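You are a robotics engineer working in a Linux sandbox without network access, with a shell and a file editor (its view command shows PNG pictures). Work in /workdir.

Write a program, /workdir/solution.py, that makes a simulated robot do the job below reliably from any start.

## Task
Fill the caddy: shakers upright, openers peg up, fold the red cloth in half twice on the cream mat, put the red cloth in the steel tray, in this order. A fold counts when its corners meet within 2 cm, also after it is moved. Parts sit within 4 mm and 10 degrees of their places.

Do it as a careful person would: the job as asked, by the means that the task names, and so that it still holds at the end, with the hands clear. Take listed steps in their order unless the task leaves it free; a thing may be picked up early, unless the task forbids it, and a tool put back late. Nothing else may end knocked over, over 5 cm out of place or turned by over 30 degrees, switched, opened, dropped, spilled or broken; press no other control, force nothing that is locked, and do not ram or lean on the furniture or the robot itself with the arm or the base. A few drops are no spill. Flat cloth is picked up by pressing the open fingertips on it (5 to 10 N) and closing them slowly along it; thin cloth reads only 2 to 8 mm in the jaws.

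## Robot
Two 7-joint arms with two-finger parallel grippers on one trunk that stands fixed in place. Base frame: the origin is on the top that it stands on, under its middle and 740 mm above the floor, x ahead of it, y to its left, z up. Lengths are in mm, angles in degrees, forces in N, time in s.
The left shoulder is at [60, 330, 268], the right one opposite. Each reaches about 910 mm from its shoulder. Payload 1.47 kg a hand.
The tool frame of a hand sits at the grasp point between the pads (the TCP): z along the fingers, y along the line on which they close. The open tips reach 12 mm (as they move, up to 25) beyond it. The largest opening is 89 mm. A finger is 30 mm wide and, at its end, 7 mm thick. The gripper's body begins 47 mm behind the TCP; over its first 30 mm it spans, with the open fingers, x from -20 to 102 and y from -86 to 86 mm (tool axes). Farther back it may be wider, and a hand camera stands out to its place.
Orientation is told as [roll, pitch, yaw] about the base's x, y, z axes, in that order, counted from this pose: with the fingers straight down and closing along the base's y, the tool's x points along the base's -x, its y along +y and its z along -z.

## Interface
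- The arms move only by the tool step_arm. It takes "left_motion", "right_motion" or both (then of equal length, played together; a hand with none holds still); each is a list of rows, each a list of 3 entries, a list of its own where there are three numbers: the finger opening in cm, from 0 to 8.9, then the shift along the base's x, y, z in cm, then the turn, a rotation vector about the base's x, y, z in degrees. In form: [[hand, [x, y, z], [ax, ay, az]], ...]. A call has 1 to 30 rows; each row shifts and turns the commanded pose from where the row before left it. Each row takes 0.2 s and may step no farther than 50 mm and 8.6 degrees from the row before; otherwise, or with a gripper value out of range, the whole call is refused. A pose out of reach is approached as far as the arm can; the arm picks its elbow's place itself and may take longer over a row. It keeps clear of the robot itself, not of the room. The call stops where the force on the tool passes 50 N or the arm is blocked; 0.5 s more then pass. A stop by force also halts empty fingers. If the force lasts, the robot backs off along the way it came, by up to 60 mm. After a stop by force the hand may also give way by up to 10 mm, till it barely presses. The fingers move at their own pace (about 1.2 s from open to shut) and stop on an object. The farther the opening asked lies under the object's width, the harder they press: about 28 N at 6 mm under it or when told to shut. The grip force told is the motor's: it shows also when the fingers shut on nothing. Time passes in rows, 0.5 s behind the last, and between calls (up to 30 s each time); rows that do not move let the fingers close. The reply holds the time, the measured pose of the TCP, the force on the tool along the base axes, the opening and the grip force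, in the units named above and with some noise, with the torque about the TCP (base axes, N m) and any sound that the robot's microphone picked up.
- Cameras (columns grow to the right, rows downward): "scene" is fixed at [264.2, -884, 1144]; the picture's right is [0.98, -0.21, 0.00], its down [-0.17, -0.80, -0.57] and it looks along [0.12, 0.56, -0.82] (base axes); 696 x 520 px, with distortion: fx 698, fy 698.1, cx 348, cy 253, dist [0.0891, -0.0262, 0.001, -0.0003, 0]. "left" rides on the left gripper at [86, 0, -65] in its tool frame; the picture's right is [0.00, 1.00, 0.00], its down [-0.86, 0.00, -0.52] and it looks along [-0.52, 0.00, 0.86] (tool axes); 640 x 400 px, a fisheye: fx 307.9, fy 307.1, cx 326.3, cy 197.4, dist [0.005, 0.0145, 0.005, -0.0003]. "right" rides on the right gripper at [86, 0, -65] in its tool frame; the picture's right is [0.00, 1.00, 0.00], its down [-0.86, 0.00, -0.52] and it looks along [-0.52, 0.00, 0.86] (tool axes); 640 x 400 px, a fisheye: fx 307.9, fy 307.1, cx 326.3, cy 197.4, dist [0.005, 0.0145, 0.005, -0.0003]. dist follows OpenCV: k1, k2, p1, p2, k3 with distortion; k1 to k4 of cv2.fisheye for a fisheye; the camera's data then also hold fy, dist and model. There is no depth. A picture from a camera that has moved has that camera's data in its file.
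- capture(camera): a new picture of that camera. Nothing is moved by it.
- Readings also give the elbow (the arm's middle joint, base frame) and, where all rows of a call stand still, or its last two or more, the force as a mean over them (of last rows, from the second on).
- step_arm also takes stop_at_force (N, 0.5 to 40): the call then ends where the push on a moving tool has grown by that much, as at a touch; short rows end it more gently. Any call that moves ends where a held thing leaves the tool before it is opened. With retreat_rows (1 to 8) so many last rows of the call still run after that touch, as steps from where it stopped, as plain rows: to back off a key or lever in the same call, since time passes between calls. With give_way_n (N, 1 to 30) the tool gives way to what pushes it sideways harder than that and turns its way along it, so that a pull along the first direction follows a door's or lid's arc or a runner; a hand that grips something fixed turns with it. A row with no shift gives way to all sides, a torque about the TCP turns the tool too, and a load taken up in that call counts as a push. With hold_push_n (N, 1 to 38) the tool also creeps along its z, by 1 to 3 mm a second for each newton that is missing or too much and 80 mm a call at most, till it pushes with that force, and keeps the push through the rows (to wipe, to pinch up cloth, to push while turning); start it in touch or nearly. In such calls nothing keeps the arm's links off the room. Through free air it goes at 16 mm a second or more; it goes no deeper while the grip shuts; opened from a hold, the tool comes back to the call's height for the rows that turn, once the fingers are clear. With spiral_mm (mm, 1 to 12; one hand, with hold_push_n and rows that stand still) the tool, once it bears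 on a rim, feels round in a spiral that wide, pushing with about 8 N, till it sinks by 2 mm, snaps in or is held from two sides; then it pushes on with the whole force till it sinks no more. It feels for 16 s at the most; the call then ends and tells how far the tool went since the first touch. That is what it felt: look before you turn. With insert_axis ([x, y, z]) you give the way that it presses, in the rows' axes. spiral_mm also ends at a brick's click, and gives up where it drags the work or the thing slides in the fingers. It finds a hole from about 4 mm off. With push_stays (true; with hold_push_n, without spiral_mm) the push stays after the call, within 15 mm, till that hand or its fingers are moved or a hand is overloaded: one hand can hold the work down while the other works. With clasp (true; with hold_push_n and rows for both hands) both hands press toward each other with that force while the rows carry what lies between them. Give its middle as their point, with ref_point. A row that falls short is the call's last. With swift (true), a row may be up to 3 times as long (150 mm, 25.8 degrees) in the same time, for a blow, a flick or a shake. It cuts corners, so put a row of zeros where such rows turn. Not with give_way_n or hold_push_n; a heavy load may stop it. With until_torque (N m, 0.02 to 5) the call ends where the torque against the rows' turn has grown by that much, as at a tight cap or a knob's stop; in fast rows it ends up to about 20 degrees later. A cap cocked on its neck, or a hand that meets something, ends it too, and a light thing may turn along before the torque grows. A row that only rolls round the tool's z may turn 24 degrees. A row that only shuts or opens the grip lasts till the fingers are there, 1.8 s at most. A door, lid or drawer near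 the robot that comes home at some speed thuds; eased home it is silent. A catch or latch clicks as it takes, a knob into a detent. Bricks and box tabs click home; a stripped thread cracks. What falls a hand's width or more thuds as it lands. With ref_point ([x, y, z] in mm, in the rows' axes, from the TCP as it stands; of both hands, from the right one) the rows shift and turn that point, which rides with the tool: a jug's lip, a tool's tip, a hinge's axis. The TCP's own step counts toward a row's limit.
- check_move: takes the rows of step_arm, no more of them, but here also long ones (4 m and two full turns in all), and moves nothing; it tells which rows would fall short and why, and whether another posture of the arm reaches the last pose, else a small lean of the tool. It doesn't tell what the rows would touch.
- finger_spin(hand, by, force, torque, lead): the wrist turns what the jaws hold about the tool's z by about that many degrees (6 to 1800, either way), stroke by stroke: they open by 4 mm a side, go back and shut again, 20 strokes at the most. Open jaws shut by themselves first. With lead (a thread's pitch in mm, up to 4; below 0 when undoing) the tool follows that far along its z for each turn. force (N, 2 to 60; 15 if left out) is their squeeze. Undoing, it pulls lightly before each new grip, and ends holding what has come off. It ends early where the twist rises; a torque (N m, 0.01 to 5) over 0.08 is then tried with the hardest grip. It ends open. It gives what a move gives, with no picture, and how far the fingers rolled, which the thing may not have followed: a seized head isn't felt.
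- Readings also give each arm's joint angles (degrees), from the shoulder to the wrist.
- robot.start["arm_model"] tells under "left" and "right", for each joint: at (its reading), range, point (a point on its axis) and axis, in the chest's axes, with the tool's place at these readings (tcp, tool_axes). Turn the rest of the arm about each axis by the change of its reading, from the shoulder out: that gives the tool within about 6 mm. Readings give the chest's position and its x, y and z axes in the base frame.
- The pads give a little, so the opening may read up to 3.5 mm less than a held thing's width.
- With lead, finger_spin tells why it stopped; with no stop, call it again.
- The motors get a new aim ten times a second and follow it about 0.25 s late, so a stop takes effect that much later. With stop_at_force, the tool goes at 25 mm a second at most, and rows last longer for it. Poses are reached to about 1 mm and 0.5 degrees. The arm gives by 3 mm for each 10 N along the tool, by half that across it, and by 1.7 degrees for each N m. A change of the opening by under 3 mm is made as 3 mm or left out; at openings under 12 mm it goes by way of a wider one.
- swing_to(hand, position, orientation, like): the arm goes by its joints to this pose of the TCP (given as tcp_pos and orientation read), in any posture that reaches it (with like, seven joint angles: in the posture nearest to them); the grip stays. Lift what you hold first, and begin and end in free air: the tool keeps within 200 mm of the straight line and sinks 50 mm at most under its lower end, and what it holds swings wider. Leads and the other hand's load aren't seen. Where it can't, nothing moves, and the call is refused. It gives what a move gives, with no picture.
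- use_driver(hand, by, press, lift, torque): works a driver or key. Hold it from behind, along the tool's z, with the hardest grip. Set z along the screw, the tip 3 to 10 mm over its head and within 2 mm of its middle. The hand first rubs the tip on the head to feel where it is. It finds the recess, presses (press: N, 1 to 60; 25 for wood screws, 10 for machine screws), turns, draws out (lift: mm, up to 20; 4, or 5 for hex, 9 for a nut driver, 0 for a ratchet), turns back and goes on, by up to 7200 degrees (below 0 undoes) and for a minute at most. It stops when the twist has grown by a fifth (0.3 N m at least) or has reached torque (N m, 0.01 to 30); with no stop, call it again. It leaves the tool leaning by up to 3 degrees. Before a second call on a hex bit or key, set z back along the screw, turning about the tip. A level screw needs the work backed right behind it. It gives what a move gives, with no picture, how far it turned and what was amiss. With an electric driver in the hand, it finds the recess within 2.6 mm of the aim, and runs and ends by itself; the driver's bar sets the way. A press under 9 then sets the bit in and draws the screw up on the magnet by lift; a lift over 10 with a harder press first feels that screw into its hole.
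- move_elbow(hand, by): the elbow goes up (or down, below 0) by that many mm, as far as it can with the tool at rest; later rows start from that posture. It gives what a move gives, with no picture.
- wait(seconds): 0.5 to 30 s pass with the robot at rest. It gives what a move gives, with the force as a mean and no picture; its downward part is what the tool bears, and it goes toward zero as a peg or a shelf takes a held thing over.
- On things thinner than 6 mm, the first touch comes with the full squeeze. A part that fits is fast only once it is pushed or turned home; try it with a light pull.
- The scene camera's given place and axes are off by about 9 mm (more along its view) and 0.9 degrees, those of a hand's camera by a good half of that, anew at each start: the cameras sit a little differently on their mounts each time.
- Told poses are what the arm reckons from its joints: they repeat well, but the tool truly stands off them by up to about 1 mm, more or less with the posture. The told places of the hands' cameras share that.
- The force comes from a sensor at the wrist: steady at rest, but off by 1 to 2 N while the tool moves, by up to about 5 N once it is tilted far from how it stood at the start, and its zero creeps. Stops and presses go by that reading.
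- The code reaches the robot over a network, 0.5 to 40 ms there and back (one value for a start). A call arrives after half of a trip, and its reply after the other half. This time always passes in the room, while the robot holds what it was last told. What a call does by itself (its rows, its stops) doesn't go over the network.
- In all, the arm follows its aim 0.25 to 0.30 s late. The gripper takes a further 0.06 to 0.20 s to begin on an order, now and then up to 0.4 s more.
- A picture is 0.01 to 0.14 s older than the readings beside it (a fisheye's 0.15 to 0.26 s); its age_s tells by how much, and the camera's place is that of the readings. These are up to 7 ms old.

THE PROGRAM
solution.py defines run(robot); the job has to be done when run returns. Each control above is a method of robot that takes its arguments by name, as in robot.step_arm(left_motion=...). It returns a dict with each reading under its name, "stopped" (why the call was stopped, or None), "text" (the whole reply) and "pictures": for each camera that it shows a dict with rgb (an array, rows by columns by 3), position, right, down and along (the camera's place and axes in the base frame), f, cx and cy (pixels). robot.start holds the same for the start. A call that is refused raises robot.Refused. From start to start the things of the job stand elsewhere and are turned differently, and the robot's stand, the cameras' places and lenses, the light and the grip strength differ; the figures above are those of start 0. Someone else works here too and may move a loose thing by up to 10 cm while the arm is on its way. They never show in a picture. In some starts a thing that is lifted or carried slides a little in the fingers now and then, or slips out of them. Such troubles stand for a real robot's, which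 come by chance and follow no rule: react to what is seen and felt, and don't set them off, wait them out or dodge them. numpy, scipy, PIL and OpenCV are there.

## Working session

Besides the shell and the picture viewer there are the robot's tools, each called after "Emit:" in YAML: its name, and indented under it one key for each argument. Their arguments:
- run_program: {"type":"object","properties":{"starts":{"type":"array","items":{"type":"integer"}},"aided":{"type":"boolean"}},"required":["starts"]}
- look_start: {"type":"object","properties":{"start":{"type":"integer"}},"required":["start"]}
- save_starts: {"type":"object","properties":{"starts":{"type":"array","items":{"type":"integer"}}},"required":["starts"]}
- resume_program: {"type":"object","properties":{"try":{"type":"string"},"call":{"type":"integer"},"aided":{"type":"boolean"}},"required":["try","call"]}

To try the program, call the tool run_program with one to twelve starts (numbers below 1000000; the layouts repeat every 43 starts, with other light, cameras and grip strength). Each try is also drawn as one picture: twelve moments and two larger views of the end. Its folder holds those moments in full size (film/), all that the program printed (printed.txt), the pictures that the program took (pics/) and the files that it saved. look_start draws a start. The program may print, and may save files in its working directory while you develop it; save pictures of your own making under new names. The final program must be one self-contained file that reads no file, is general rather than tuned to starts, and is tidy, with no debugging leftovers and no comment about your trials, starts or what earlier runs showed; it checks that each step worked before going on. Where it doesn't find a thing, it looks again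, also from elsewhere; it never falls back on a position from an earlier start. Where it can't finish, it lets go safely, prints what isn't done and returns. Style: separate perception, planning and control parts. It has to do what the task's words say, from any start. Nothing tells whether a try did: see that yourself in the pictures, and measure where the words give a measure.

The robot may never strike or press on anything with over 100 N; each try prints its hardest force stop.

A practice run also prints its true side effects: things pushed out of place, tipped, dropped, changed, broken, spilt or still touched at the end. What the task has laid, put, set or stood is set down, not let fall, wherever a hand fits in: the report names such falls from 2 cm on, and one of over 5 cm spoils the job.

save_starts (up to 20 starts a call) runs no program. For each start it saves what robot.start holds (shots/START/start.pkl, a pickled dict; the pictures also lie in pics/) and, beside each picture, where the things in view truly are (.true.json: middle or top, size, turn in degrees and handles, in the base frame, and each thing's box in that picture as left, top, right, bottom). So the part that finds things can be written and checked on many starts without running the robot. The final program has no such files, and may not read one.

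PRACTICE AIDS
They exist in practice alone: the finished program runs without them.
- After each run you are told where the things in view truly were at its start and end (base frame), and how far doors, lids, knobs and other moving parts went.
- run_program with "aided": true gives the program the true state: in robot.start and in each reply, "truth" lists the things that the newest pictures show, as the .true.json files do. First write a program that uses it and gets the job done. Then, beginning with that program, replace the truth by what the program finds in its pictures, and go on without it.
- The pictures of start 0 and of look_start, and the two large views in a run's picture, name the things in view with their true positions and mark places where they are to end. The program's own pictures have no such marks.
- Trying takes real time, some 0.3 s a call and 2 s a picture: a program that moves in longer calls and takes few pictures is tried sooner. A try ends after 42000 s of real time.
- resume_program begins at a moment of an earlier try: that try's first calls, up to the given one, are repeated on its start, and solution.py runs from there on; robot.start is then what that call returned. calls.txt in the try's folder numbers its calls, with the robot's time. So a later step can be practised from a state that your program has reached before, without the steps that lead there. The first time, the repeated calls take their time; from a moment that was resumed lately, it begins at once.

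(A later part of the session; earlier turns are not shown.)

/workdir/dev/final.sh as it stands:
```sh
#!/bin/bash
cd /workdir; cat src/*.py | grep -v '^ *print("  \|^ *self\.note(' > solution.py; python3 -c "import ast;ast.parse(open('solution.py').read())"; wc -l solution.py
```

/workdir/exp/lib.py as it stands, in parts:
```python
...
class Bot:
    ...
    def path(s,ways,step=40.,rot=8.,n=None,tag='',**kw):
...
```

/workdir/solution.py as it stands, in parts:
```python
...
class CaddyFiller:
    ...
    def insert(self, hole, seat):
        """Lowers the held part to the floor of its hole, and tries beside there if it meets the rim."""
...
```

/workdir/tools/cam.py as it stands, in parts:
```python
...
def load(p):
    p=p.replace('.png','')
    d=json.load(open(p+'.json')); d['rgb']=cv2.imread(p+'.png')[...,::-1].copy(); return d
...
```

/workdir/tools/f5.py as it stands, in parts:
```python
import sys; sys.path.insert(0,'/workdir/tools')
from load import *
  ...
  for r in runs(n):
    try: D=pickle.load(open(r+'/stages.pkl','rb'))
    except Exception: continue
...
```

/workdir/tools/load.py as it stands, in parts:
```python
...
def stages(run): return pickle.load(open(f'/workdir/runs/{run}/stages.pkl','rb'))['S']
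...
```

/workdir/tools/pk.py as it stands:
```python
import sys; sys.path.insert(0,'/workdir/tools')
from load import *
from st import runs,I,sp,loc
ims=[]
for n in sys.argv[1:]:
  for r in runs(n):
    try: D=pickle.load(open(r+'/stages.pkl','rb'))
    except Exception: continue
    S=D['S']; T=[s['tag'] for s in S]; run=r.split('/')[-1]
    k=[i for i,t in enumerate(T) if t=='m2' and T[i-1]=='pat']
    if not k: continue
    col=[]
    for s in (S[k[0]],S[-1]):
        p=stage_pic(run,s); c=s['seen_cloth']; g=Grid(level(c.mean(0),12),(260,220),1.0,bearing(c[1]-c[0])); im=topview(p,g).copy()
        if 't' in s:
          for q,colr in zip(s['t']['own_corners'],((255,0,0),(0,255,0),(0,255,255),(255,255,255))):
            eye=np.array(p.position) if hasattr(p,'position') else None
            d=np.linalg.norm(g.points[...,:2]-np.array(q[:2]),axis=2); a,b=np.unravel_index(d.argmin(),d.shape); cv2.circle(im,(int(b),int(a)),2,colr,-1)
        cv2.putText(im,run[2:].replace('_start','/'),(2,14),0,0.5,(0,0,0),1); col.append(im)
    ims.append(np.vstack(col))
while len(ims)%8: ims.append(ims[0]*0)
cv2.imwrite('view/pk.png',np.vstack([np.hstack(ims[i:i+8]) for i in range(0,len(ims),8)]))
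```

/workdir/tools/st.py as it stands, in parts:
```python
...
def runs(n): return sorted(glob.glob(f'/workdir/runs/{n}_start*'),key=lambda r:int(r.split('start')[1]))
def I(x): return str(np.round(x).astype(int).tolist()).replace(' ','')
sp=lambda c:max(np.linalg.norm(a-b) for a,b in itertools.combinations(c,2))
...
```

Emit:
run_program:
  starts: [31,0,1,4,2,7,3,10,5,13,8,20]
  aided: true

```text
start 31: the program ran to its end; ended at 342 s after 174 calls; force stops 0; side effects: none; picture: runs/032_start31/film.png
truly, at the start (base frame, mm): stall caddy middle [339.0, -325.0, 16.0], turned 0.0 degrees; salt shaker middle [258.0, -244.0, 37.0], turned -84.0 degrees; peg opener middle [343.0, -259.0, 9.0], turned -91.0 degrees; mint shaker middle [158.0, -207.0, 37.0], turned -11.0 degrees; peg opener middle [386.0, -171.0, 9.0], turned -84.0 degrees; spice shaker middle [436.0, -231.0, 37.0], turned -78.0 degrees; red cloth middle [414.0, 28.0, 5.0], its own corners [[219.0, 176.0, 5.0], [218.0, -107.0, 6.0], [601.0, -114.0, 5.0], [602.0, 169.0, 5.0]], 100% lying open; cream mat top [429.0, 30.0, 4.0], turned -90.0 degrees; tray top [629.0, -266.0, 4.0], turned -3.0 degrees; steel tray middle [629.0, -266.0, 10.0], turned -3.0 degrees
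truly, at the end (base frame, mm): stall caddy middle [339.0, -326.0, 16.0], turned 0.0 degrees; salt shaker middle [239.0, -327.0, 43.0], turned -102.0 degrees; peg opener middle [384.0, -327.0, 47.0], turned -157.0 degrees; mint shaker middle [337.0, -327.0, 43.0], turned -59.0 degrees; peg opener middle [291.0, -328.0, 47.0], turned 22.0 degrees; spice shaker middle [438.0, -328.0, 43.0], turned -78.0 degrees; red cloth middle [636.0, -266.0, 9.0], its own corners [[545.0, -198.0, 7.0], [538.0, -196.0, 14.0], [544.0, -209.0, 17.0], [551.0, -203.0, 5.0]], 28% lying open; cream mat top [429.0, 30.0, 4.0], turned -90.0 degrees; tray top [629.0, -266.0, 4.0], turned -3.0 degrees; steel tray middle [629.0, -266.0, 10.0], turned -3.0 degrees
Done: the caddy is filled and the cloth lies folded in the tray.

start 0: the program ran to its end; ended at 207 s after 96 calls; force stops 0; side effects: none; picture: runs/032_start0/film.png
truly, at the start (base frame, mm): stall caddy middle [351.0, -336.0, 16.0], turned 4.0 degrees; salt shaker middle [154.0, -274.0, 37.0], turned -149.0 degrees; peg opener middle [370.0, -247.0, 9.0], turned -87.0 degrees; mint shaker middle [161.0, -161.0, 37.0], turned 70.0 degrees; peg opener middle [403.0, -177.0, 9.0], turned -82.0 degrees; spice shaker middle [289.0, -251.0, 37.0], turned -92.0 degrees; red cloth middle [421.0, 21.0, 5.0], its own corners [[228.0, 172.0, 5.0], [223.0, -110.0, 6.0], [605.0, -123.0, 5.0], [611.0, 159.0, 5.0]], 100% lying open; cream mat top [429.0, 30.0, 4.0], turned -90.0 degrees; tray top [640.0, -266.0, 4.0], turned -3.0 degrees; steel tray middle [640.0, -266.0, 10.0], turned -3.0 degrees
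truly, at the end (base frame, mm): stall caddy middle [351.0, -336.0, 16.0], turned 4.0 degrees; salt shaker middle [154.0, -274.0, 37.0], turned -149.0 degrees; peg opener middle [370.0, -247.0, 9.0], turned -87.0 degrees; mint shaker middle [161.0, -161.0, 37.0], turned 70.0 degrees; peg opener middle [403.0, -177.0, 9.0], turned -82.0 degrees; spice shaker middle [289.0, -251.0, 37.0], turned -92.0 degrees; red cloth middle [652.0, -267.0, 11.0], its own corners [[559.0, -202.0, 6.0], [561.0, -195.0, 15.0], [567.0, -204.0, 18.0], [566.0, -208.0, 5.0]], 26% lying open; cream mat top [429.0, 30.0, 4.0], turned -90.0 degrees; tray top [640.0, -266.0, 4.0], turned -3.0 degrees; steel tray middle [640.0, -266.0, 10.0], turned -3.0 degrees
Done: the caddy is filled and the cloth lies folded in the tray.

start 1: the program ran to its end; ended at 191 s after 92 calls; force stops 0; side effects: none; picture: runs/032_start1/film.png
truly, at the start (base frame, mm): stall caddy middle [322.0, -334.0, 16.0], turned -3.0 degrees; salt shaker middle [288.0, -253.0, 37.0], turned -118.0 degrees; peg opener middle [238.0, -163.0, 9.0], turned -92.0 degrees; mint shaker middle [418.0, -244.0, 37.0], turned 16.0 degrees; peg opener middle [349.0, -166.0, 9.0], turned -93.0 degrees; spice shaker middle [129.0, -212.0, 37.0], turned -145.0 degrees; red cloth middle [430.0, 30.0, 5.0], its own corners [[235.0, 179.0, 5.0], [233.0, -104.0, 6.0], [616.0, -113.0, 5.0], [619.0, 170.0, 5.0]], 100% lying open; cream mat top [429.0, 30.0, 4.0], turned -90.0 degrees; tray top [629.0, -257.0, 4.0], turned 0.0 degrees; steel tray middle [629.0, -257.0, 10.0], turned 0.0 degrees
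truly, at the end (base frame, mm): stall caddy middle [322.0, -334.0, 16.0], turned -3.0 degrees; salt shaker middle [288.0, -253.0, 37.0], turned -118.0 degrees; peg opener middle [238.0, -163.0, 9.0], turned -92.0 degrees; mint shaker middle [418.0, -244.0, 37.0], turned 16.0 degrees; peg opener middle [349.0, -166.0, 9.0], turned -93.0 degrees; spice shaker middle [129.0, -212.0, 37.0], turned -145.0 degrees; red cloth middle [638.0, -251.0, 9.0], its own corners [[555.0, -176.0, 7.0], [546.0, -173.0, 13.0], [548.0, -184.0, 18.0], [563.0, -181.0, 5.0]], 28% lying open; cream mat top [429.0, 30.0, 4.0], turned -90.0 degrees; tray top [629.0, -257.0, 4.0], turned 0.0 degrees; steel tray middle [629.0, -257.0, 10.0], turned 0.0 degrees
Done: the caddy is filled and the cloth lies folded in the tray.

start 4: the program ran to its end; ended at 224 s after 106 calls; force stops 0; side effects: none; picture: runs/032_start4/film.png
truly, at the start (base frame, mm): stall caddy middle [479.0, -384.0, 16.0], turned 43.0 degrees; salt shaker middle [402.0, -335.0, 37.0], turned 124.0 degrees; peg opener middle [371.0, -293.0, 9.0], turned -46.0 degrees; mint shaker middle [524.0, -204.0, 37.0], turned -132.0 degrees; peg opener middle [462.0, -198.0, 9.0], turned -44.0 degrees; spice shaker middle [288.0, -362.0, 37.0], turned -140.0 degrees; red cloth middle [354.0, -28.0, 5.0], its own corners [[110.0, -61.0, 5.0], [309.0, -262.0, 6.0], [586.0, 3.0, 5.0], [388.0, 204.0, 5.0]], 100% lying open; cream mat top [353.0, -29.0, 4.0], turned -45.0 degrees; tray top [697.0, -90.0, 4.0], turned 45.0 degrees; steel tray middle [697.0, -90.0, 10.0], turned 45.0 degrees
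truly, at the end (base frame, mm): stall caddy middle [479.0, -384.0, 16.0], turned 43.0 degrees; salt shaker middle [402.0, -335.0, 37.0], turned 124.0 degrees; peg opener middle [371.0, -293.0, 9.0], turned -46.0 degrees; mint shaker middle [524.0, -204.0, 37.0], turned -132.0 degrees; peg opener middle [462.0, -198.0, 9.0], turned -44.0 degrees; spice shaker middle [288.0, -362.0, 37.0], turned -140.0 degrees; red cloth middle [698.0, -93.0, 9.0], its own corners [[584.0, -113.0, 7.0], [580.0, -108.0, 16.0], [597.0, -110.0, 18.0], [593.0, -114.0, 5.0]], 28% lying open; cream mat top [353.0, -29.0, 4.0], turned -45.0 degrees; tray top [697.0, -90.0, 4.0], turned 45.0 degrees; steel tray middle [697.0, -90.0, 10.0], turned 45.0 degrees
Done: the caddy is filled and the cloth lies folded in the tray.

start 2: the program ran to its end; ended at 198 s after 96 calls; force stops 0; side effects: none; picture: runs/032_start2/film.png
truly, at the start (base frame, mm): stall caddy middle [295.0, -385.0, 16.0], turned -4.0 degrees; salt shaker middle [130.0, -99.0, 37.0], turned -132.0 degrees; peg opener middle [217.0, -232.0, 9.0], turned -117.0 degrees; mint shaker middle [334.0, -289.0, 37.0], turned -165.0 degrees; peg opener middle [366.0, -221.0, 9.0], turned -91.0 degrees; spice shaker middle [399.0, -289.0, 37.0], turned -68.0 degrees; red cloth middle [445.0, -18.0, 5.0], its own corners [[251.0, 132.0, 5.0], [248.0, -150.0, 6.0], [630.0, -161.0, 5.0], [634.0, 121.0, 5.0]], 100% lying open; cream mat top [429.0, -20.0, 4.0], turned -90.0 degrees; tray top [645.0, -325.0, 4.0], turned 1.0 degrees; steel tray middle [645.0, -325.0, 10.0], turned 1.0 degrees
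truly, at the end (base frame, mm): stall caddy middle [295.0, -385.0, 16.0], turned -4.0 degrees; salt shaker middle [130.0, -99.0, 37.0], turned -132.0 degrees; peg opener middle [217.0, -232.0, 9.0], turned -117.0 degrees; mint shaker middle [334.0, -289.0, 37.0], turned -165.0 degrees; peg opener middle [366.0, -221.0, 9.0], turned -91.0 degrees; spice shaker middle [399.0, -289.0, 37.0], turned -68.0 degrees; red cloth middle [651.0, -323.0, 9.0], its own corners [[559.0, -259.0, 7.0], [551.0, -256.0, 14.0], [556.0, -270.0, 17.0], [566.0, -262.0, 5.0]], 28% lying open; cream mat top [429.0, -20.0, 4.0], turned -90.0 degrees; tray top [645.0, -325.0, 4.0], turned 1.0 degrees; steel tray middle [645.0, -325.0, 10.0], turned 1.0 degrees
Done: the caddy is filled and the cloth lies folded in the tray.

start 7: the program ran to its end; ended at 235 s after 106 calls; force stops 0; side effects: none; picture: runs/032_start7/film.png
truly, at the start (base frame, mm): stall caddy middle [538.0, -341.0, 16.0], turned 46.0 degrees; salt shaker middle [411.0, -357.0, 37.0], turned -125.0 degrees; peg opener middle [358.0, -309.0, 9.0], turned -48.0 degrees; mint shaker middle [368.0, -444.0, 37.0], turned 130.0 degrees; peg opener middle [447.0, -216.0, 9.0], turned -50.0 degrees; spice shaker middle [529.0, -228.0, 37.0], turned -153.0 degrees; red cloth middle [342.0, -23.0, 5.0], its own corners [[99.0, -54.0, 5.0], [297.0, -256.0, 6.0], [575.0, 7.0, 5.0], [377.0, 209.0, 5.0]], 100% lying open; cream mat top [353.0, -29.0, 4.0], turned -45.0 degrees; tray top [705.0, -90.0, 4.0], turned 44.0 degrees; steel tray middle [705.0, -90.0, 10.0], turned 44.0 degrees
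truly, at the end (base frame, mm): stall caddy middle [538.0, -341.0, 16.0], turned 46.0 degrees; salt shaker middle [411.0, -357.0, 37.0], turned -125.0 degrees; peg opener middle [358.0, -309.0, 9.0], turned -48.0 degrees; mint shaker middle [368.0, -444.0, 37.0], turned 130.0 degrees; peg opener middle [447.0, -216.0, 9.0], turned -50.0 degrees; spice shaker middle [529.0, -228.0, 37.0], turned -153.0 degrees; red cloth middle [709.0, -77.0, 11.0], its own corners [[601.0, -101.0, 7.0], [596.0, -99.0, 14.0], [612.0, -102.0, 19.0], [606.0, -100.0, 5.0]], 26% lying open; cream mat top [353.0, -29.0, 4.0], turned -45.0 degrees; tray top [705.0, -90.0, 4.0], turned 44.0 degrees; steel tray middle [705.0, -90.0, 10.0], turned 44.0 degrees
Done: the caddy is filled and the cloth lies folded in the tray.

start 3: the program ran to its end; ended at 198 s after 98 calls; force stops 0; side effects: none; picture: runs/032_start3/film.png
truly, at the start (base frame, mm): stall caddy middle [332.0, -344.0, 16.0], turned 3.0 degrees; salt shaker middle [126.0, -203.0, 37.0], turned -54.0 degrees; peg opener middle [261.0, -190.0, 9.0], turned -82.0 degrees; mint shaker middle [296.0, -244.0, 37.0], turned -131.0 degrees; peg opener middle [383.0, -172.0, 9.0], turned -97.0 degrees; spice shaker middle [426.0, -235.0, 37.0], turned -107.0 degrees; red cloth middle [430.0, 30.0, 5.0], its own corners [[235.0, 179.0, 5.0], [233.0, -104.0, 6.0], [616.0, -113.0, 5.0], [619.0, 170.0, 5.0]], 100% lying open; cream mat top [429.0, 30.0, 4.0], turned -90.0 degrees; tray top [629.0, -257.0, 4.0], turned 0.0 degrees; steel tray middle [629.0, -257.0, 10.0], turned 0.0 degrees
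truly, at the end (base frame, mm): stall caddy middle [332.0, -344.0, 16.0], turned 3.0 degrees; salt shaker middle [126.0, -203.0, 37.0], turned -54.0 degrees; peg opener middle [261.0, -190.0, 9.0], turned -82.0 degrees; mint shaker middle [296.0, -244.0, 37.0], turned -131.0 degrees; peg opener middle [383.0, -172.0, 9.0], turned -97.0 degrees; spice shaker middle [426.0, -235.0, 37.0], turned -107.0 degrees; red cloth middle [628.0, -265.0, 9.0], its own corners [[527.0, -214.0, 7.0], [524.0, -207.0, 14.0], [533.0, -215.0, 19.0], [534.0, -217.0, 5.0]], 28% lying open; cream mat top [429.0, 30.0, 4.0], turned -90.0 degrees; tray top [629.0, -257.0, 4.0], turned 0.0 degrees; steel tray middle [629.0, -257.0, 10.0], turned 0.0 degrees
Done: the caddy is filled and the cloth lies folded in the tray.

start 10: the program ran to its end; ended at 215 s after 105 calls; force stops 0; side effects: none; picture: runs/032_start10/film.png
truly, at the start (base frame, mm): stall caddy middle [515.0, -387.0, 16.0], turned 51.0 degrees; salt shaker middle [370.0, -387.0, 37.0], turned 104.0 degrees; peg opener middle [398.0, -297.0, 9.0], turned -40.0 degrees; mint shaker middle [439.0, -331.0, 37.0], turned -22.0 degrees; peg opener middle [462.0, -198.0, 9.0], turned -44.0 degrees; spice shaker middle [518.0, -229.0, 37.0], turned -24.0 degrees; red cloth middle [366.0, -27.0, 5.0], its own corners [[123.0, -52.0, 5.0], [315.0, -259.0, 6.0], [599.0, -3.0, 5.0], [407.0, 204.0, 5.0]], 100% lying open; cream mat top [353.0, -29.0, 4.0], turned -45.0 degrees; tray top [714.0, -100.0, 4.0], turned 46.0 degrees; steel tray middle [714.0, -100.0, 10.0], turned 46.0 degrees
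truly, at the end (base frame, mm): stall caddy middle [515.0, -387.0, 16.0], turned 51.0 degrees; salt shaker middle [370.0, -387.0, 37.0], turned 104.0 degrees; peg opener middle [398.0, -297.0, 9.0], turned -40.0 degrees; mint shaker middle [439.0, -331.0, 37.0], turned -22.0 degrees; peg opener middle [462.0, -198.0, 9.0], turned -44.0 degrees; spice shaker middle [518.0, -229.0, 37.0], turned -24.0 degrees; red cloth middle [720.0, -74.0, 10.0], its own corners [[608.0, -76.0, 7.0], [600.0, -76.0, 13.0], [612.0, -77.0, 18.0], [614.0, -80.0, 5.0]], 27% lying open; cream mat top [353.0, -29.0, 4.0], turned -45.0 degrees; tray top [714.0, -100.0, 4.0], turned 46.0 degrees; steel tray middle [714.0, -100.0, 10.0], turned 46.0 degrees
Done: the caddy is filled and the cloth lies folded in the tray.

start 5: the program ran to its end; ended at 201 s after 101 calls; force stops 0; side effects: none; picture: runs/032_start5/film.png
truly, at the start (base frame, mm): stall caddy middle [278.0, -395.0, 16.0], turned 0.0 degrees; salt shaker middle [130.0, -250.0, 37.0], turned 118.0 degrees; peg opener middle [213.0, -218.0, 9.0], turned -86.0 degrees; mint shaker middle [313.0, -308.0, 37.0], turned -99.0 degrees; peg opener middle [383.0, -227.0, 9.0], turned -86.0 degrees; spice shaker middle [376.0, -291.0, 37.0], turned -57.0 degrees; red cloth middle [387.0, -27.0, 5.0], its own corners [[194.0, 124.0, 5.0], [189.0, -159.0, 6.0], [572.0, -171.0, 5.0], [577.0, 111.0, 5.0]], 100% lying open; cream mat top [379.0, -20.0, 4.0], turned -90.0 degrees; tray top [586.0, -312.0, 4.0], turned 1.0 degrees; steel tray middle [586.0, -312.0, 10.0], turned 1.0 degrees
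truly, at the end (base frame, mm): stall caddy middle [278.0, -395.0, 16.0], turned 0.0 degrees; salt shaker middle [130.0, -250.0, 37.0], turned 118.0 degrees; peg opener middle [213.0, -218.0, 9.0], turned -86.0 degrees; mint shaker middle [313.0, -308.0, 37.0], turned -99.0 degrees; peg opener middle [383.0, -227.0, 9.0], turned -86.0 degrees; spice shaker middle [376.0, -291.0, 37.0], turned -57.0 degrees; red cloth middle [586.0, -320.0, 9.0], its own corners [[479.0, -275.0, 7.0], [479.0, -270.0, 15.0], [490.0, -276.0, 18.0], [488.0, -277.0, 5.0]], 27% lying open; cream mat top [379.0, -20.0, 4.0], turned -90.0 degrees; tray top [586.0, -312.0, 4.0], turned 1.0 degrees; steel tray middle [586.0, -312.0, 10.0], turned 1.0 degrees
Done: the caddy is filled and the cloth lies folded in the tray.

start 13: the program ran to its end; ended at 224 s after 101 calls; force stops 0; side effects: none; picture: runs/032_start13/film.png
truly, at the start (base frame, mm): stall caddy middle [468.0, -302.0, 16.0], turned 45.0 degrees; salt shaker middle [402.0, -210.0, 37.0], turned -121.0 degrees; peg opener middle [309.0, -224.0, 9.0], turned -45.0 degrees; mint shaker middle [304.0, -319.0, 37.0], turned 150.0 degrees; peg opener middle [377.0, -152.0, 9.0], turned -54.0 degrees; spice shaker middle [480.0, -178.0, 37.0], turned 49.0 degrees; red cloth middle [297.0, 48.0, 5.0], its own corners [[55.0, 10.0, 5.0], [258.0, -186.0, 6.0], [528.0, 84.0, 5.0], [326.0, 281.0, 5.0]], 100% lying open; cream mat top [282.0, 42.0, 4.0], turned -45.0 degrees; tray top [645.0, -20.0, 4.0], turned 42.0 degrees; steel tray middle [645.0, -20.0, 10.0], turned 42.0 degrees
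truly, at the end (base frame, mm): stall caddy middle [468.0, -302.0, 16.0], turned 45.0 degrees; salt shaker middle [402.0, -210.0, 37.0], turned -121.0 degrees; peg opener middle [309.0, -224.0, 9.0], turned -45.0 degrees; mint shaker middle [304.0, -319.0, 37.0], turned 150.0 degrees; peg opener middle [377.0, -152.0, 9.0], turned -54.0 degrees; spice shaker middle [480.0, -178.0, 37.0], turned 49.0 degrees; red cloth middle [653.0, -15.0, 9.0], its own corners [[539.0, -46.0, 7.0], [541.0, -44.0, 14.0], [556.0, -46.0, 17.0], [547.0, -42.0, 5.0]], 27% lying open; cream mat top [282.0, 42.0, 4.0], turned -45.0 degrees; tray top [645.0, -20.0, 4.0], turned 42.0 degrees; steel tray middle [645.0, -20.0, 10.0], turned 42.0 degrees
Done: the caddy is filled and the cloth lies folded in the tray.

start 8: the program ran to its end; ended at 199 s after 100 calls; force stops 0; side effects: none; picture: runs/032_start8/film.png
truly, at the start (base frame, mm): stall caddy middle [325.0, -348.0, 16.0], turned 0.0 degrees; salt shaker middle [176.0, -164.0, 37.0], turned -62.0 degrees; peg opener middle [325.0, -231.0, 9.0], turned -115.0 degrees; mint shaker middle [242.0, -257.0, 37.0], turned -93.0 degrees; peg opener middle [389.0, -169.0, 9.0], turned -86.0 degrees; spice shaker middle [445.0, -232.0, 37.0], turned 64.0 degrees; red cloth middle [430.0, 30.0, 5.0], its own corners [[235.0, 179.0, 5.0], [233.0, -104.0, 6.0], [616.0, -113.0, 5.0], [619.0, 170.0, 5.0]], 100% lying open; cream mat top [429.0, 30.0, 4.0], turned -90.0 degrees; tray top [644.0, -270.0, 4.0], turned -3.0 degrees; steel tray middle [644.0, -270.0, 10.0], turned -3.0 degrees
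truly, at the end (base frame, mm): stall caddy middle [325.0, -348.0, 16.0], turned 0.0 degrees; salt shaker middle [176.0, -164.0, 37.0], turned -62.0 degrees; peg opener middle [325.0, -231.0, 9.0], turned -115.0 degrees; mint shaker middle [242.0, -257.0, 37.0], turned -93.0 degrees; peg opener middle [389.0, -169.0, 9.0], turned -86.0 degrees; spice shaker middle [445.0, -232.0, 37.0], turned 64.0 degrees; red cloth middle [655.0, -270.0, 8.0], its own corners [[554.0, -209.0, 7.0], [553.0, -214.0, 15.0], [563.0, -223.0, 20.0], [563.0, -212.0, 5.0]], 27% lying open; cream mat top [429.0, 30.0, 4.0], turned -90.0 degrees; tray top [644.0, -270.0, 4.0], turned -3.0 degrees; steel tray middle [644.0, -270.0, 10.0], turned -3.0 degrees
Done: the caddy is filled and the cloth lies folded in the tray.

start 20: the program ran to its end; ended at 220 s after 103 calls; force stops 0; side effects: none; picture: runs/032_start20/film.png
truly, at the start (base frame, mm): stall caddy middle [558.0, -348.0, 16.0], turned 47.0 degrees; salt shaker middle [270.0, -331.0, 37.0], turned -89.0 degrees; peg opener middle [500.0, -265.0, 9.0], turned -78.0 degrees; mint shaker middle [406.0, -349.0, 37.0], turned 142.0 degrees; peg opener middle [465.0, -201.0, 9.0], turned -41.0 degrees; spice shaker middle [361.0, -430.0, 37.0], turned -103.0 degrees; red cloth middle [357.0, -35.0, 5.0], its own corners [[113.0, -60.0, 5.0], [304.0, -267.0, 6.0], [589.0, -12.0, 5.0], [398.0, 196.0, 5.0]], 100% lying open; cream mat top [353.0, -29.0, 4.0], turned -45.0 degrees; tray top [712.0, -100.0, 4.0], turned 44.0 degrees; steel tray middle [712.0, -100.0, 10.0], turned 44.0 degrees
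truly, at the end (base frame, mm): stall caddy middle [558.0, -348.0, 16.0], turned 47.0 degrees; salt shaker middle [270.0, -331.0, 37.0], turned -89.0 degrees; peg opener middle [500.0, -265.0, 9.0], turned -78.0 degrees; mint shaker middle [406.0, -349.0, 37.0], turned 142.0 degrees; peg opener middle [465.0, -201.0, 9.0], turned -41.0 degrees; spice shaker middle [361.0, -430.0, 37.0], turned -103.0 degrees; red cloth middle [728.0, -98.0, 8.0], its own corners [[614.0, -131.0, 6.0], [616.0, -135.0, 14.0], [631.0, -133.0, 20.0], [623.0, -127.0, 5.0]], 27% lying open; cream mat top [353.0, -29.0, 4.0], turned -45.0 degrees; tray top [712.0, -100.0, 4.0], turned 44.0 degrees; steel tray middle [712.0, -100.0, 10.0], turned 44.0 degrees
Done: the caddy is filled and the cloth lies folded in the tray.
```

```bash
cd /workdir && dev/final.sh >/dev/null; cp exp/final_031.py solution.py; cat > tools/f8.py <<'EOF'
import sys; sys.path.insert(0,'/workdir/tools')
from load import *
from st import runs,I,sp,loc
for n in sys.argv[1:]:
  for r in runs(n):
    try: D=pickle.load(open(r+'/stages.pkl','rb'))
    except Exception: continue
    S=D['S']; T=[s['tag'] for s in S]; v=D['v']
    if 'm2' not in T or 'c' not in S[-1]: print(r,T); continue
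    i=T.index('m1'); j=T.index('laid',i); k=T.index('m2',j); m2=S[k]; fin=S[-1]; lift=S[T.index('lift',i)]
    f=lambda s:f"c0{I(s['c'][0]-s['c'][3])} c1{I(s['c'][1]-s['c'][3])} c2{I(s['c'][2]-s['c'][3])} {sp(s['c']):.0f}/{sp(np.c_[s['c'],s['z']]):.0f} t{s['t']['top_z']:.0f}"
    print(r.split('start')[1].ljust(4),*[str(list(x.values()) if isinstance(x,dict) else x).replace(' ','') for k,x in v.items() if k not in('start','nocaddy')],'w',*lift['w'],'c3mv',I(S[j]['c'][3]-S[i]['c'][3]),'| m2',f(m2),'| fin',f(fin),T.count('lift'))
EOF
python3 tools/f8.py 032; python3 tools/f5.py 032; python3 tools/pk.py 032; grep -v "^[0-9]* . 5 \(. \)*.$" /tmp/cp_all.txt | cut -c1-120 | tr '\n' ';'
```

```text
0    [99,99] [30.0,40.0] w 6.1 14.1 c3mv [4,9] | m2 c0[-9,5] c1[-7,13] c2[-1,5] 15/18 t26 | fin c0[-7,6] c1[-5,13] c2[1,4] 14/17 t43 3
1    [75,75] [30.0,28.0] w 6.3 12.4 c3mv [7,18] | m2 c0[-10,6] c1[-16,11] c2[-11,2] 19/21 t26 | fin c0[-8,5] c1[-17,8] c2[-15,-3] 19/20 t25 3
2    [55,55] [30.0,28.0] w 6.8 8.8 c3mv [7,16] | m2 c0[-10,4] c1[-16,10] c2[-14,-1] 19/20 t27 | fin c0[-7,3] c1[-15,6] c2[-10,-8] 16/18 t33 3
3    [90,60] [30.0,28.0] w 6.8 13.2 c3mv [4,19] | m2 c0[-9,5] c1[-10,12] c2[-4,2] 16/18 t29 | fin c0[-7,3] c1[-10,10] c2[-1,2] 14/17 t29 3
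4    [75,75] [30.0,28.0] w 6.4 14.0 c3mv [1,6] | m2 c0[-10,4] c1[-16,13] c2[-6,4] 20/21 t28 | fin c0[-6,7] c1[-5,13] c2[6,0] 17/18 t29 3
5    [42,42] [30.0,28.0] w 7.2 4.5 c3mv [6,18] | m2 c0[-12,4] c1[-14,9] c2[-8,0] 17/18 t28 | fin c0[-9,2] c1[-9,7] c2[2,1] 13/16 t30 3
7    [55,55] [30.0,28.0] w 6.4 4.8 c3mv [6,9] | m2 c0[-9,5] c1[-10,13] c2[-3,3] 16/18 t30 | fin c0[-4,3] c1[-6,8] c2[3,-6] 16/17 t44 3
8    [75,75] [30.0,40.0] w 6.4 10.8 c3mv [15,30] | m2 c0[-9,6] c1[-12,4] c2[-7,-6] 13/20 t28 | fin c0[-9,3] c1[-10,-2] c2[0,-11] 17/21 t31 3
10   [90,60] [30.0,28.0] w 6.5 13.9 c3mv [1,11] | m2 c0[-9,6] c1[-12,13] c2[-4,4] 18/20 t26 | fin c0[-1,7] c1[-7,13] c2[1,4] 15/17 t30 3
13   [42,42] [30.0,28.0] w 6.9 13.6 c3mv [6,29] | m2 c0[-11,5] c1[-11,6] c2[-6,-5] 12/16 t29 | fin c0[-8,3] c1[-6,3] c2[3,-9] 17/20 t31 3
20   [75,75] [30.0,40.0] w 6.1 12.2 c3mv [9,24] | m2 c0[-10,6] c1[-13,6] c2[-5,-5] 14/17 t30 | fin c0[-9,4] c1[-11,-1] c2[1,-10] 17/22 t28 3
31   [99,99] [30.0,28.0] w 6.4 4.8 c3mv [6,13] | m2 c0[-9,5] c1[-16,9] c2[-11,-1] 18/21 t29 | fin c0[-6,5] c1[-13,7] c2[-7,-6] 15/17 t27 3
/032/0 see0 [0,-2] see3 [1,1] pre [18,17] lift [-14,-1] z27 w 6.1 c3mv [4,9] sh [-1,4] tips-c3 [8,-29] c2-tips [-14,-3] z14 d [-1,5] [1,4]
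/032/1 see0 [2,-2] see3 [2,0] pre [21,16] lift [-19,-2] z28 w 6.3 c3mv [7,18] sh [4,10] tips-c3 [8,-29] c2-tips [-20,-3] z14 d [-11,2] [-15,-3]
/032/2 see0 [-1,-1] see3 [0,0] pre [23,15] lift [-21,-3] z30 w 6.8 c3mv [7,16] sh [0,6] tips-c3 [4,-32] c2-tips [-20,-3] z16 d [-14,-1] [-10,-8]
/032/3 see0 [-2,-3] see3 [-2,0] pre [19,16] lift [-17,-1] z29 w 6.8 c3mv [4,19] sh [2,12] tips-c3 [7,-30] c2-tips [-17,-3] z15 d [-4,2] [-1,2]
/032/4 see0 [-1,-1] see3 [0,0] pre [20,15] lift [-16,-2] z29 w 6.4 c3mv [1,6] sh [2,5] tips-c3 [9,-28] c2-tips [-16,-3] z15 d [-6,4] [6,0]
/032/5 see0 [2,1] see3 [1,1] pre [20,17] lift [-16,-2] z28 w 7.2 c3mv [6,18] sh [1,7] tips-c3 [6,-31] c2-tips [-16,-4] z15 d [-8,0] [2,1]
/032/7 see0 [-1,-2] see3 [1,-1] pre [18,14] lift [-15,-1] z28 w 6.4 c3mv [6,9] sh [4,5] tips-c3 [7,-30] c2-tips [-16,-2] z14 d [-3,3] [3,-6]
/032/8 see0 [1,0] see3 [0,1] pre [19,15] lift [-17,-2] z28 w 6.4 c3mv [15,30] sh [0,6] tips-c3 [1,-37] c2-tips [-16,-3] z14 d [-7,-6] [0,-11]
032/10 see0 [0,-2] see3 [1,-1] pre [18,15] lift [-14,-1] z29 w 6.5 c3mv [1,11] sh [1,11] tips-c3 [8,-28] c2-tips [-13,-2] z15 d [-4,4] [1,4]
032/13 see0 [1,0] see3 [2,1] pre [19,17] lift [-18,-1] z28 w 6.9 c3mv [6,29] sh [-2,10] tips-c3 [6,-34] c2-tips [-18,-4] z14 d [-6,-5] [3,-9]
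032/20 see0 [3,-1] see3 [3,-2] pre [22,14] lift [-15,-1] z29 w 6.1 c3mv [9,24] sh [-3,6] tips-c3 [3,-35] c2-tips [-15,-3] z14 d [-5,-5] [1,-10]
032/31 see0 [3,-2] see3 [2,-1] pre [19,17] lift [-17,-2] z28 w 6.4 c3mv [6,13] sh [-4,3] tips-c3 [3,-32] c2-tips [-18,-4] z14 d [-11,-1] [-7,-6]
1 1 5 0 2 4 1r-9 3;2 1 5 0 2 4 1r14 3(4s);3 1 5 0 2 4 1r-8 3;4 1 5 0 2 4 1 3(4s);5 1 5 0 2 4 1(9s) shunt(7s) 3;6 0 5 4 2 0 3(7s) 1;6 1 5 4 2 0 3(13s) shunt(6s) 1;7 1 5 0 2 4 1(5s) 3;8 1 5 0 2 4 1(4s) 3(4s);9 1 5 0 2 4 1 shunt(5s) 3r9;10 0 5 0 2 4 1 3(4s);11 1 5 0 2 4 1 shunt(15s) 3(13s);12 0 5 0(11s) 2(13s) 4(12s) 1(12s) 3(13s);12 1 5 0(5s) 2(5s) 4 1r8 3(8s);13 0 5 0 2(4s) 4 1 3;13 1 5 0 2(7s) 4(6s) 1(4s) 3(9s);14 1 5 0 2 4 1 shunt(6s) 3;15 1 5 0 2 4 1 shunt(6s) 3;17 0 5 0 2 4 1(4s) 3;17 1 5 0 2 4 1(7s) shunt(9s) 3;18 1 5 0 2 4 1r14 3(5s);20 0 5 0 2 4 1 shunt(6s) 3;21 1 5 0 2 4 1 shunt(6s) 3;22 0 5 4 2 0 3(5s) 1;22 1 5 4 2 0 3 shunt(6s) 1;23 0 5 4 2 0 3(4s) 1;23 1 5 4 2 0 3r8(5s) 1;24 1 5 0 2 4 1 3(5s);29 1 5 4 2 0 3 shunt(5s) 1r-9;30 0 5 0 2 4 1 3(5s);30 1 5 0 2 4 1 shunt(5s) 3;31 0 5 0 2 4 1r9 3;31 1 5 0 2 4 1r-9 3;32 1 5 0 2 4 1r14 3;33 1 5 0 2 4 1 3(5s);34 0 5 4 2 0 3(5s) 1;34 1 5 4 2 0 3(5s) 1;35 1 5 0 2 4 1 shunt(6s) 3;37 1 5 0 2 4 1r-9 3;39 0 5 4 2 0 3(5s) 1;39 1 5 4 2 0 3(5s) shunt(6s) 1;41 1 5 0 2 4 1 shunt(6s) 3;
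```

View /workdir/view/pk.png

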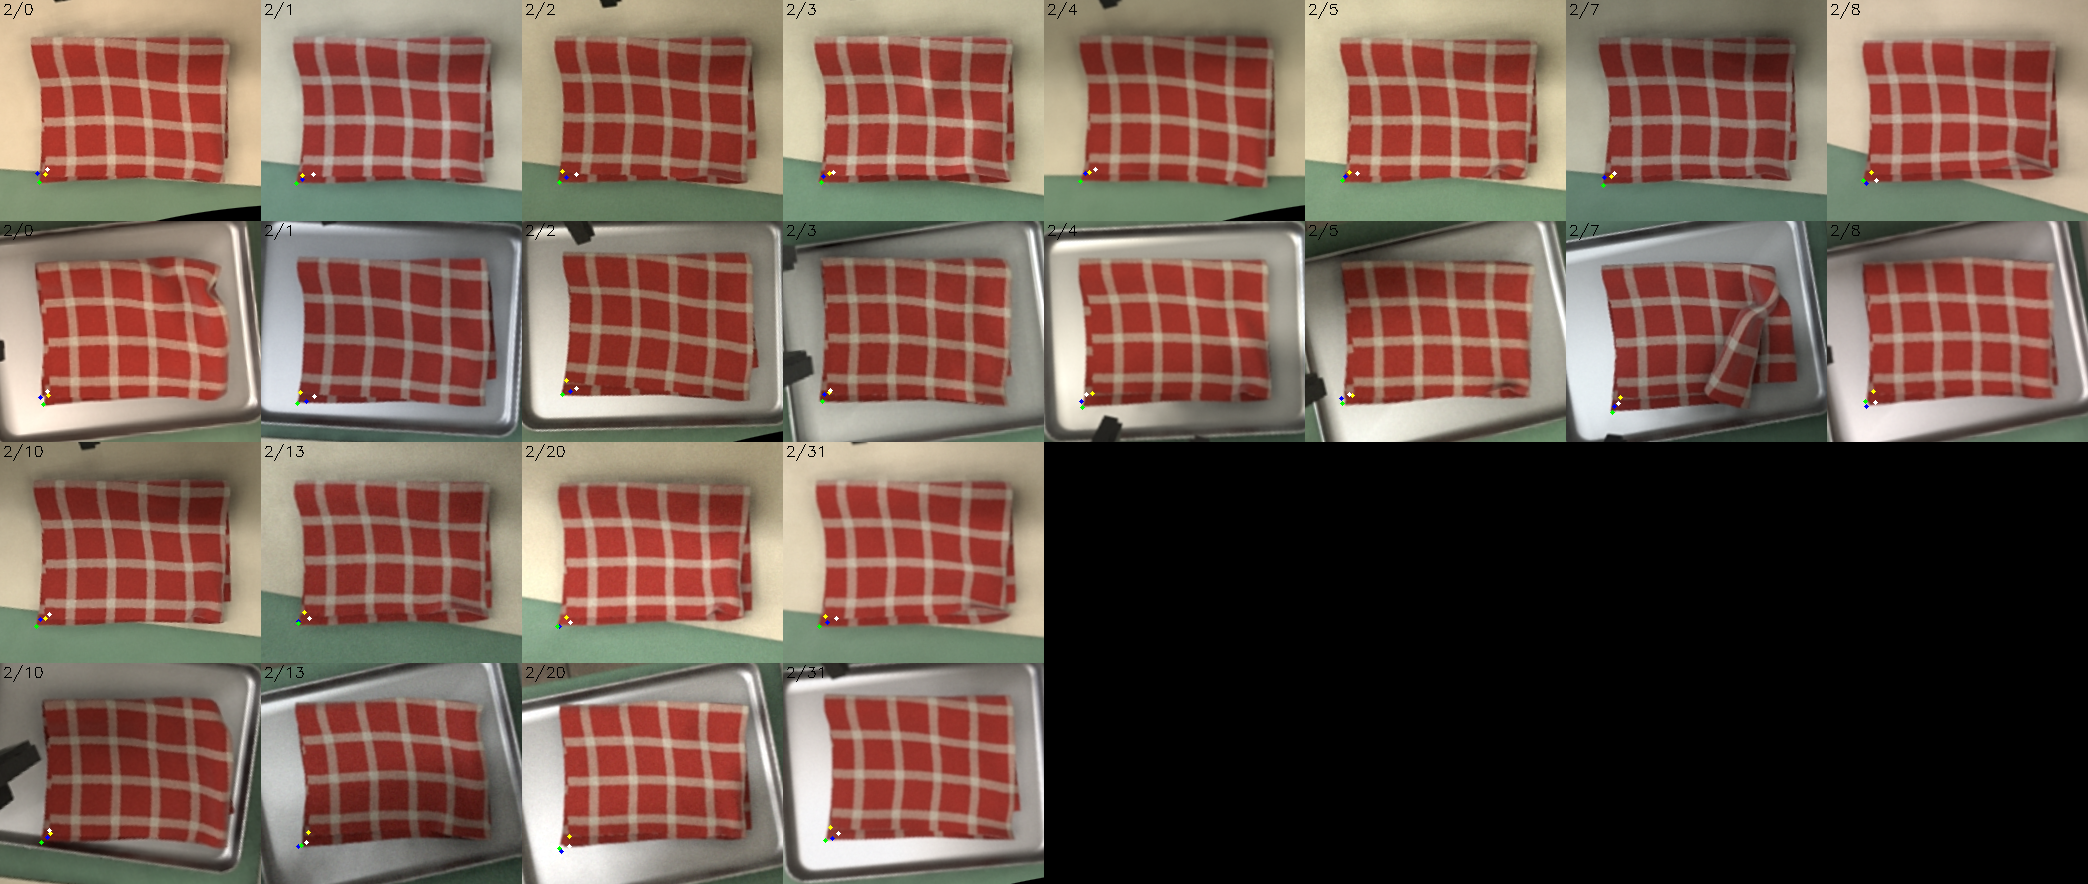

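```bash
cd /workdir && tail -22 runs/032_start7/out.txt | cut -c1-230; ls runs/032_start7/pics | tail -12; python3 - <<'EOF'
import cv2,glob,numpy as np
rows=[]
for s in (7,0,10,4):
    fs=sorted(glob.glob(f'/workdir/runs/032_start{s}/pics/*_right.png'))[-7:-1]
    rows.append(np.hstack([cv2.resize(cv2.imread(f),(400,250)) for f in fs[1:]]))
cv2.imwrite('/workdir/view/t7.png',np.vstack(rows))
EOF
```

```text
#92 [213.3] step_arm2  r p[396.5, 56.0, 32.1] o[-7.6, -0.1, -88.1] F[0.6, 0.3, 3.7] w3.5 g28.1 j[45, 28, 3, 113, 6, 45, -49] (14s)
#93 [214.5] step_arm3  r p[395.5, 55.1, 49.5] o[-7.7, -0.3, -88.1] F[0.0, 0.4, -0.1] w3.5 g27.9 j[45, 26, 3, 113, 6, 47, -49] (17s)
#94 capture right
  TRUE lift [[-41, 165, 7], [-42, 173, 14], [-34, 161, 19], [-32, 161, 5]] top 54.0
#95 [218.7] step_arm18  r p[708.6, -177.8, 58.6] o[16.5, 12.2, -111.7] F[-0.3, 0.4, 0.3] w3.5 g28.3 j[20, 38, -7, 100, 10, 22, -60] (74s)
#96 capture right
  TRUE tow [[153, -181, 26], [154, -179, 32], [150, -189, 23], [153, -186, 17]] top 68.0
#97 [221.5] step_arm10  r p[765.8, -74.0, 47.0] o[32.4, -1.5, -67.5] F[-1.3, 0.2, 0.6] w3.2 g27.4 j[18, 52, 2, 85, -6, 11, -89] (49s)
#98 capture right
  TRUE laid [[127, -222, 7], [125, -217, 14], [135, -231, 19], [131, -225, 5]] top 48.0
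#99 [222.7] step_arm1  r p[765.9, -74.0, 47.0] o[32.5, -1.5, -67.5] F[-0.6, 0.3, 0.8] w25.3 g0.0 j[18, 52, 2, 85, -6, 11, -89] (16s)
#100 [223.7] step_arm2  r p[771.3, -73.8, 71.1] o[32.9, -1.5, -68.0] F[-0.7, 0.5, 0.2] w25.3 g0.1 j[18, 50, 2, 84, -6, 14, -89] (11s)
#101 [225.0] step_arm3  r p[735.7, -81.5, 142.3] o[26.9, -0.9, -67.6] F[-0.5, 0.3, 0.7] w25.3 g0.2 j[18, 37, 3, 89, -3, 27, -91] (8s)
#102 [230.7] step_arm25  r p[654.8, -61.6, 222.8] o[0.2, 18.7, 149.7] F[0.1, 0.2, 0.5] w25.3 g0.1 j[53, 33, -32, 82, 1, 59, 56] (15s)
#103 [232.3] swing_to {'hand': 'right', 'position': [654.8, -61.6, 222.8], 'like': [29.3, 29.01, 0.0, 82.47, -18.92, 60.04, 67.88], 'orientation': [0.2, 18.7, 149.7]} r p[655.1, -61.3, 223.3] o[0.2, 18.6, 149.7] F[-0.1, 0.4, 0.5] 
#104 capture right
  cloth 1 [[133.8, -362.9], [305.2, -338.1], [311.7, -221.1], [123.0, -219.4]] [[173.1, 117.2], [188.7, 143.9]]
  TRUE m2 [[126, -223, 7], [124, -218, 14], [133, -231, 19], [131, -225, 5]] top 44.0
#105 [235.1] step_arm9  r p[667.9, -103.1, 259.3] o[0.1, 31.3, -165.0] F[-0.6, 0.4, 0.7] w25.3 g0.0 j[12, 14, 9, 106, -11, 29, 14] (8s)
#106 capture right
  tray [706.6 -91.4  18. ] 43.6
Done: the caddy is filled and the cloth lies folded in the tray.
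109_right.json
109_right.png
114_right.json
114_right.png
117_right.json
117_right.png
119_right.json
119_right.png
126_right.json
126_right.png
128_right.json
128_right.png
```

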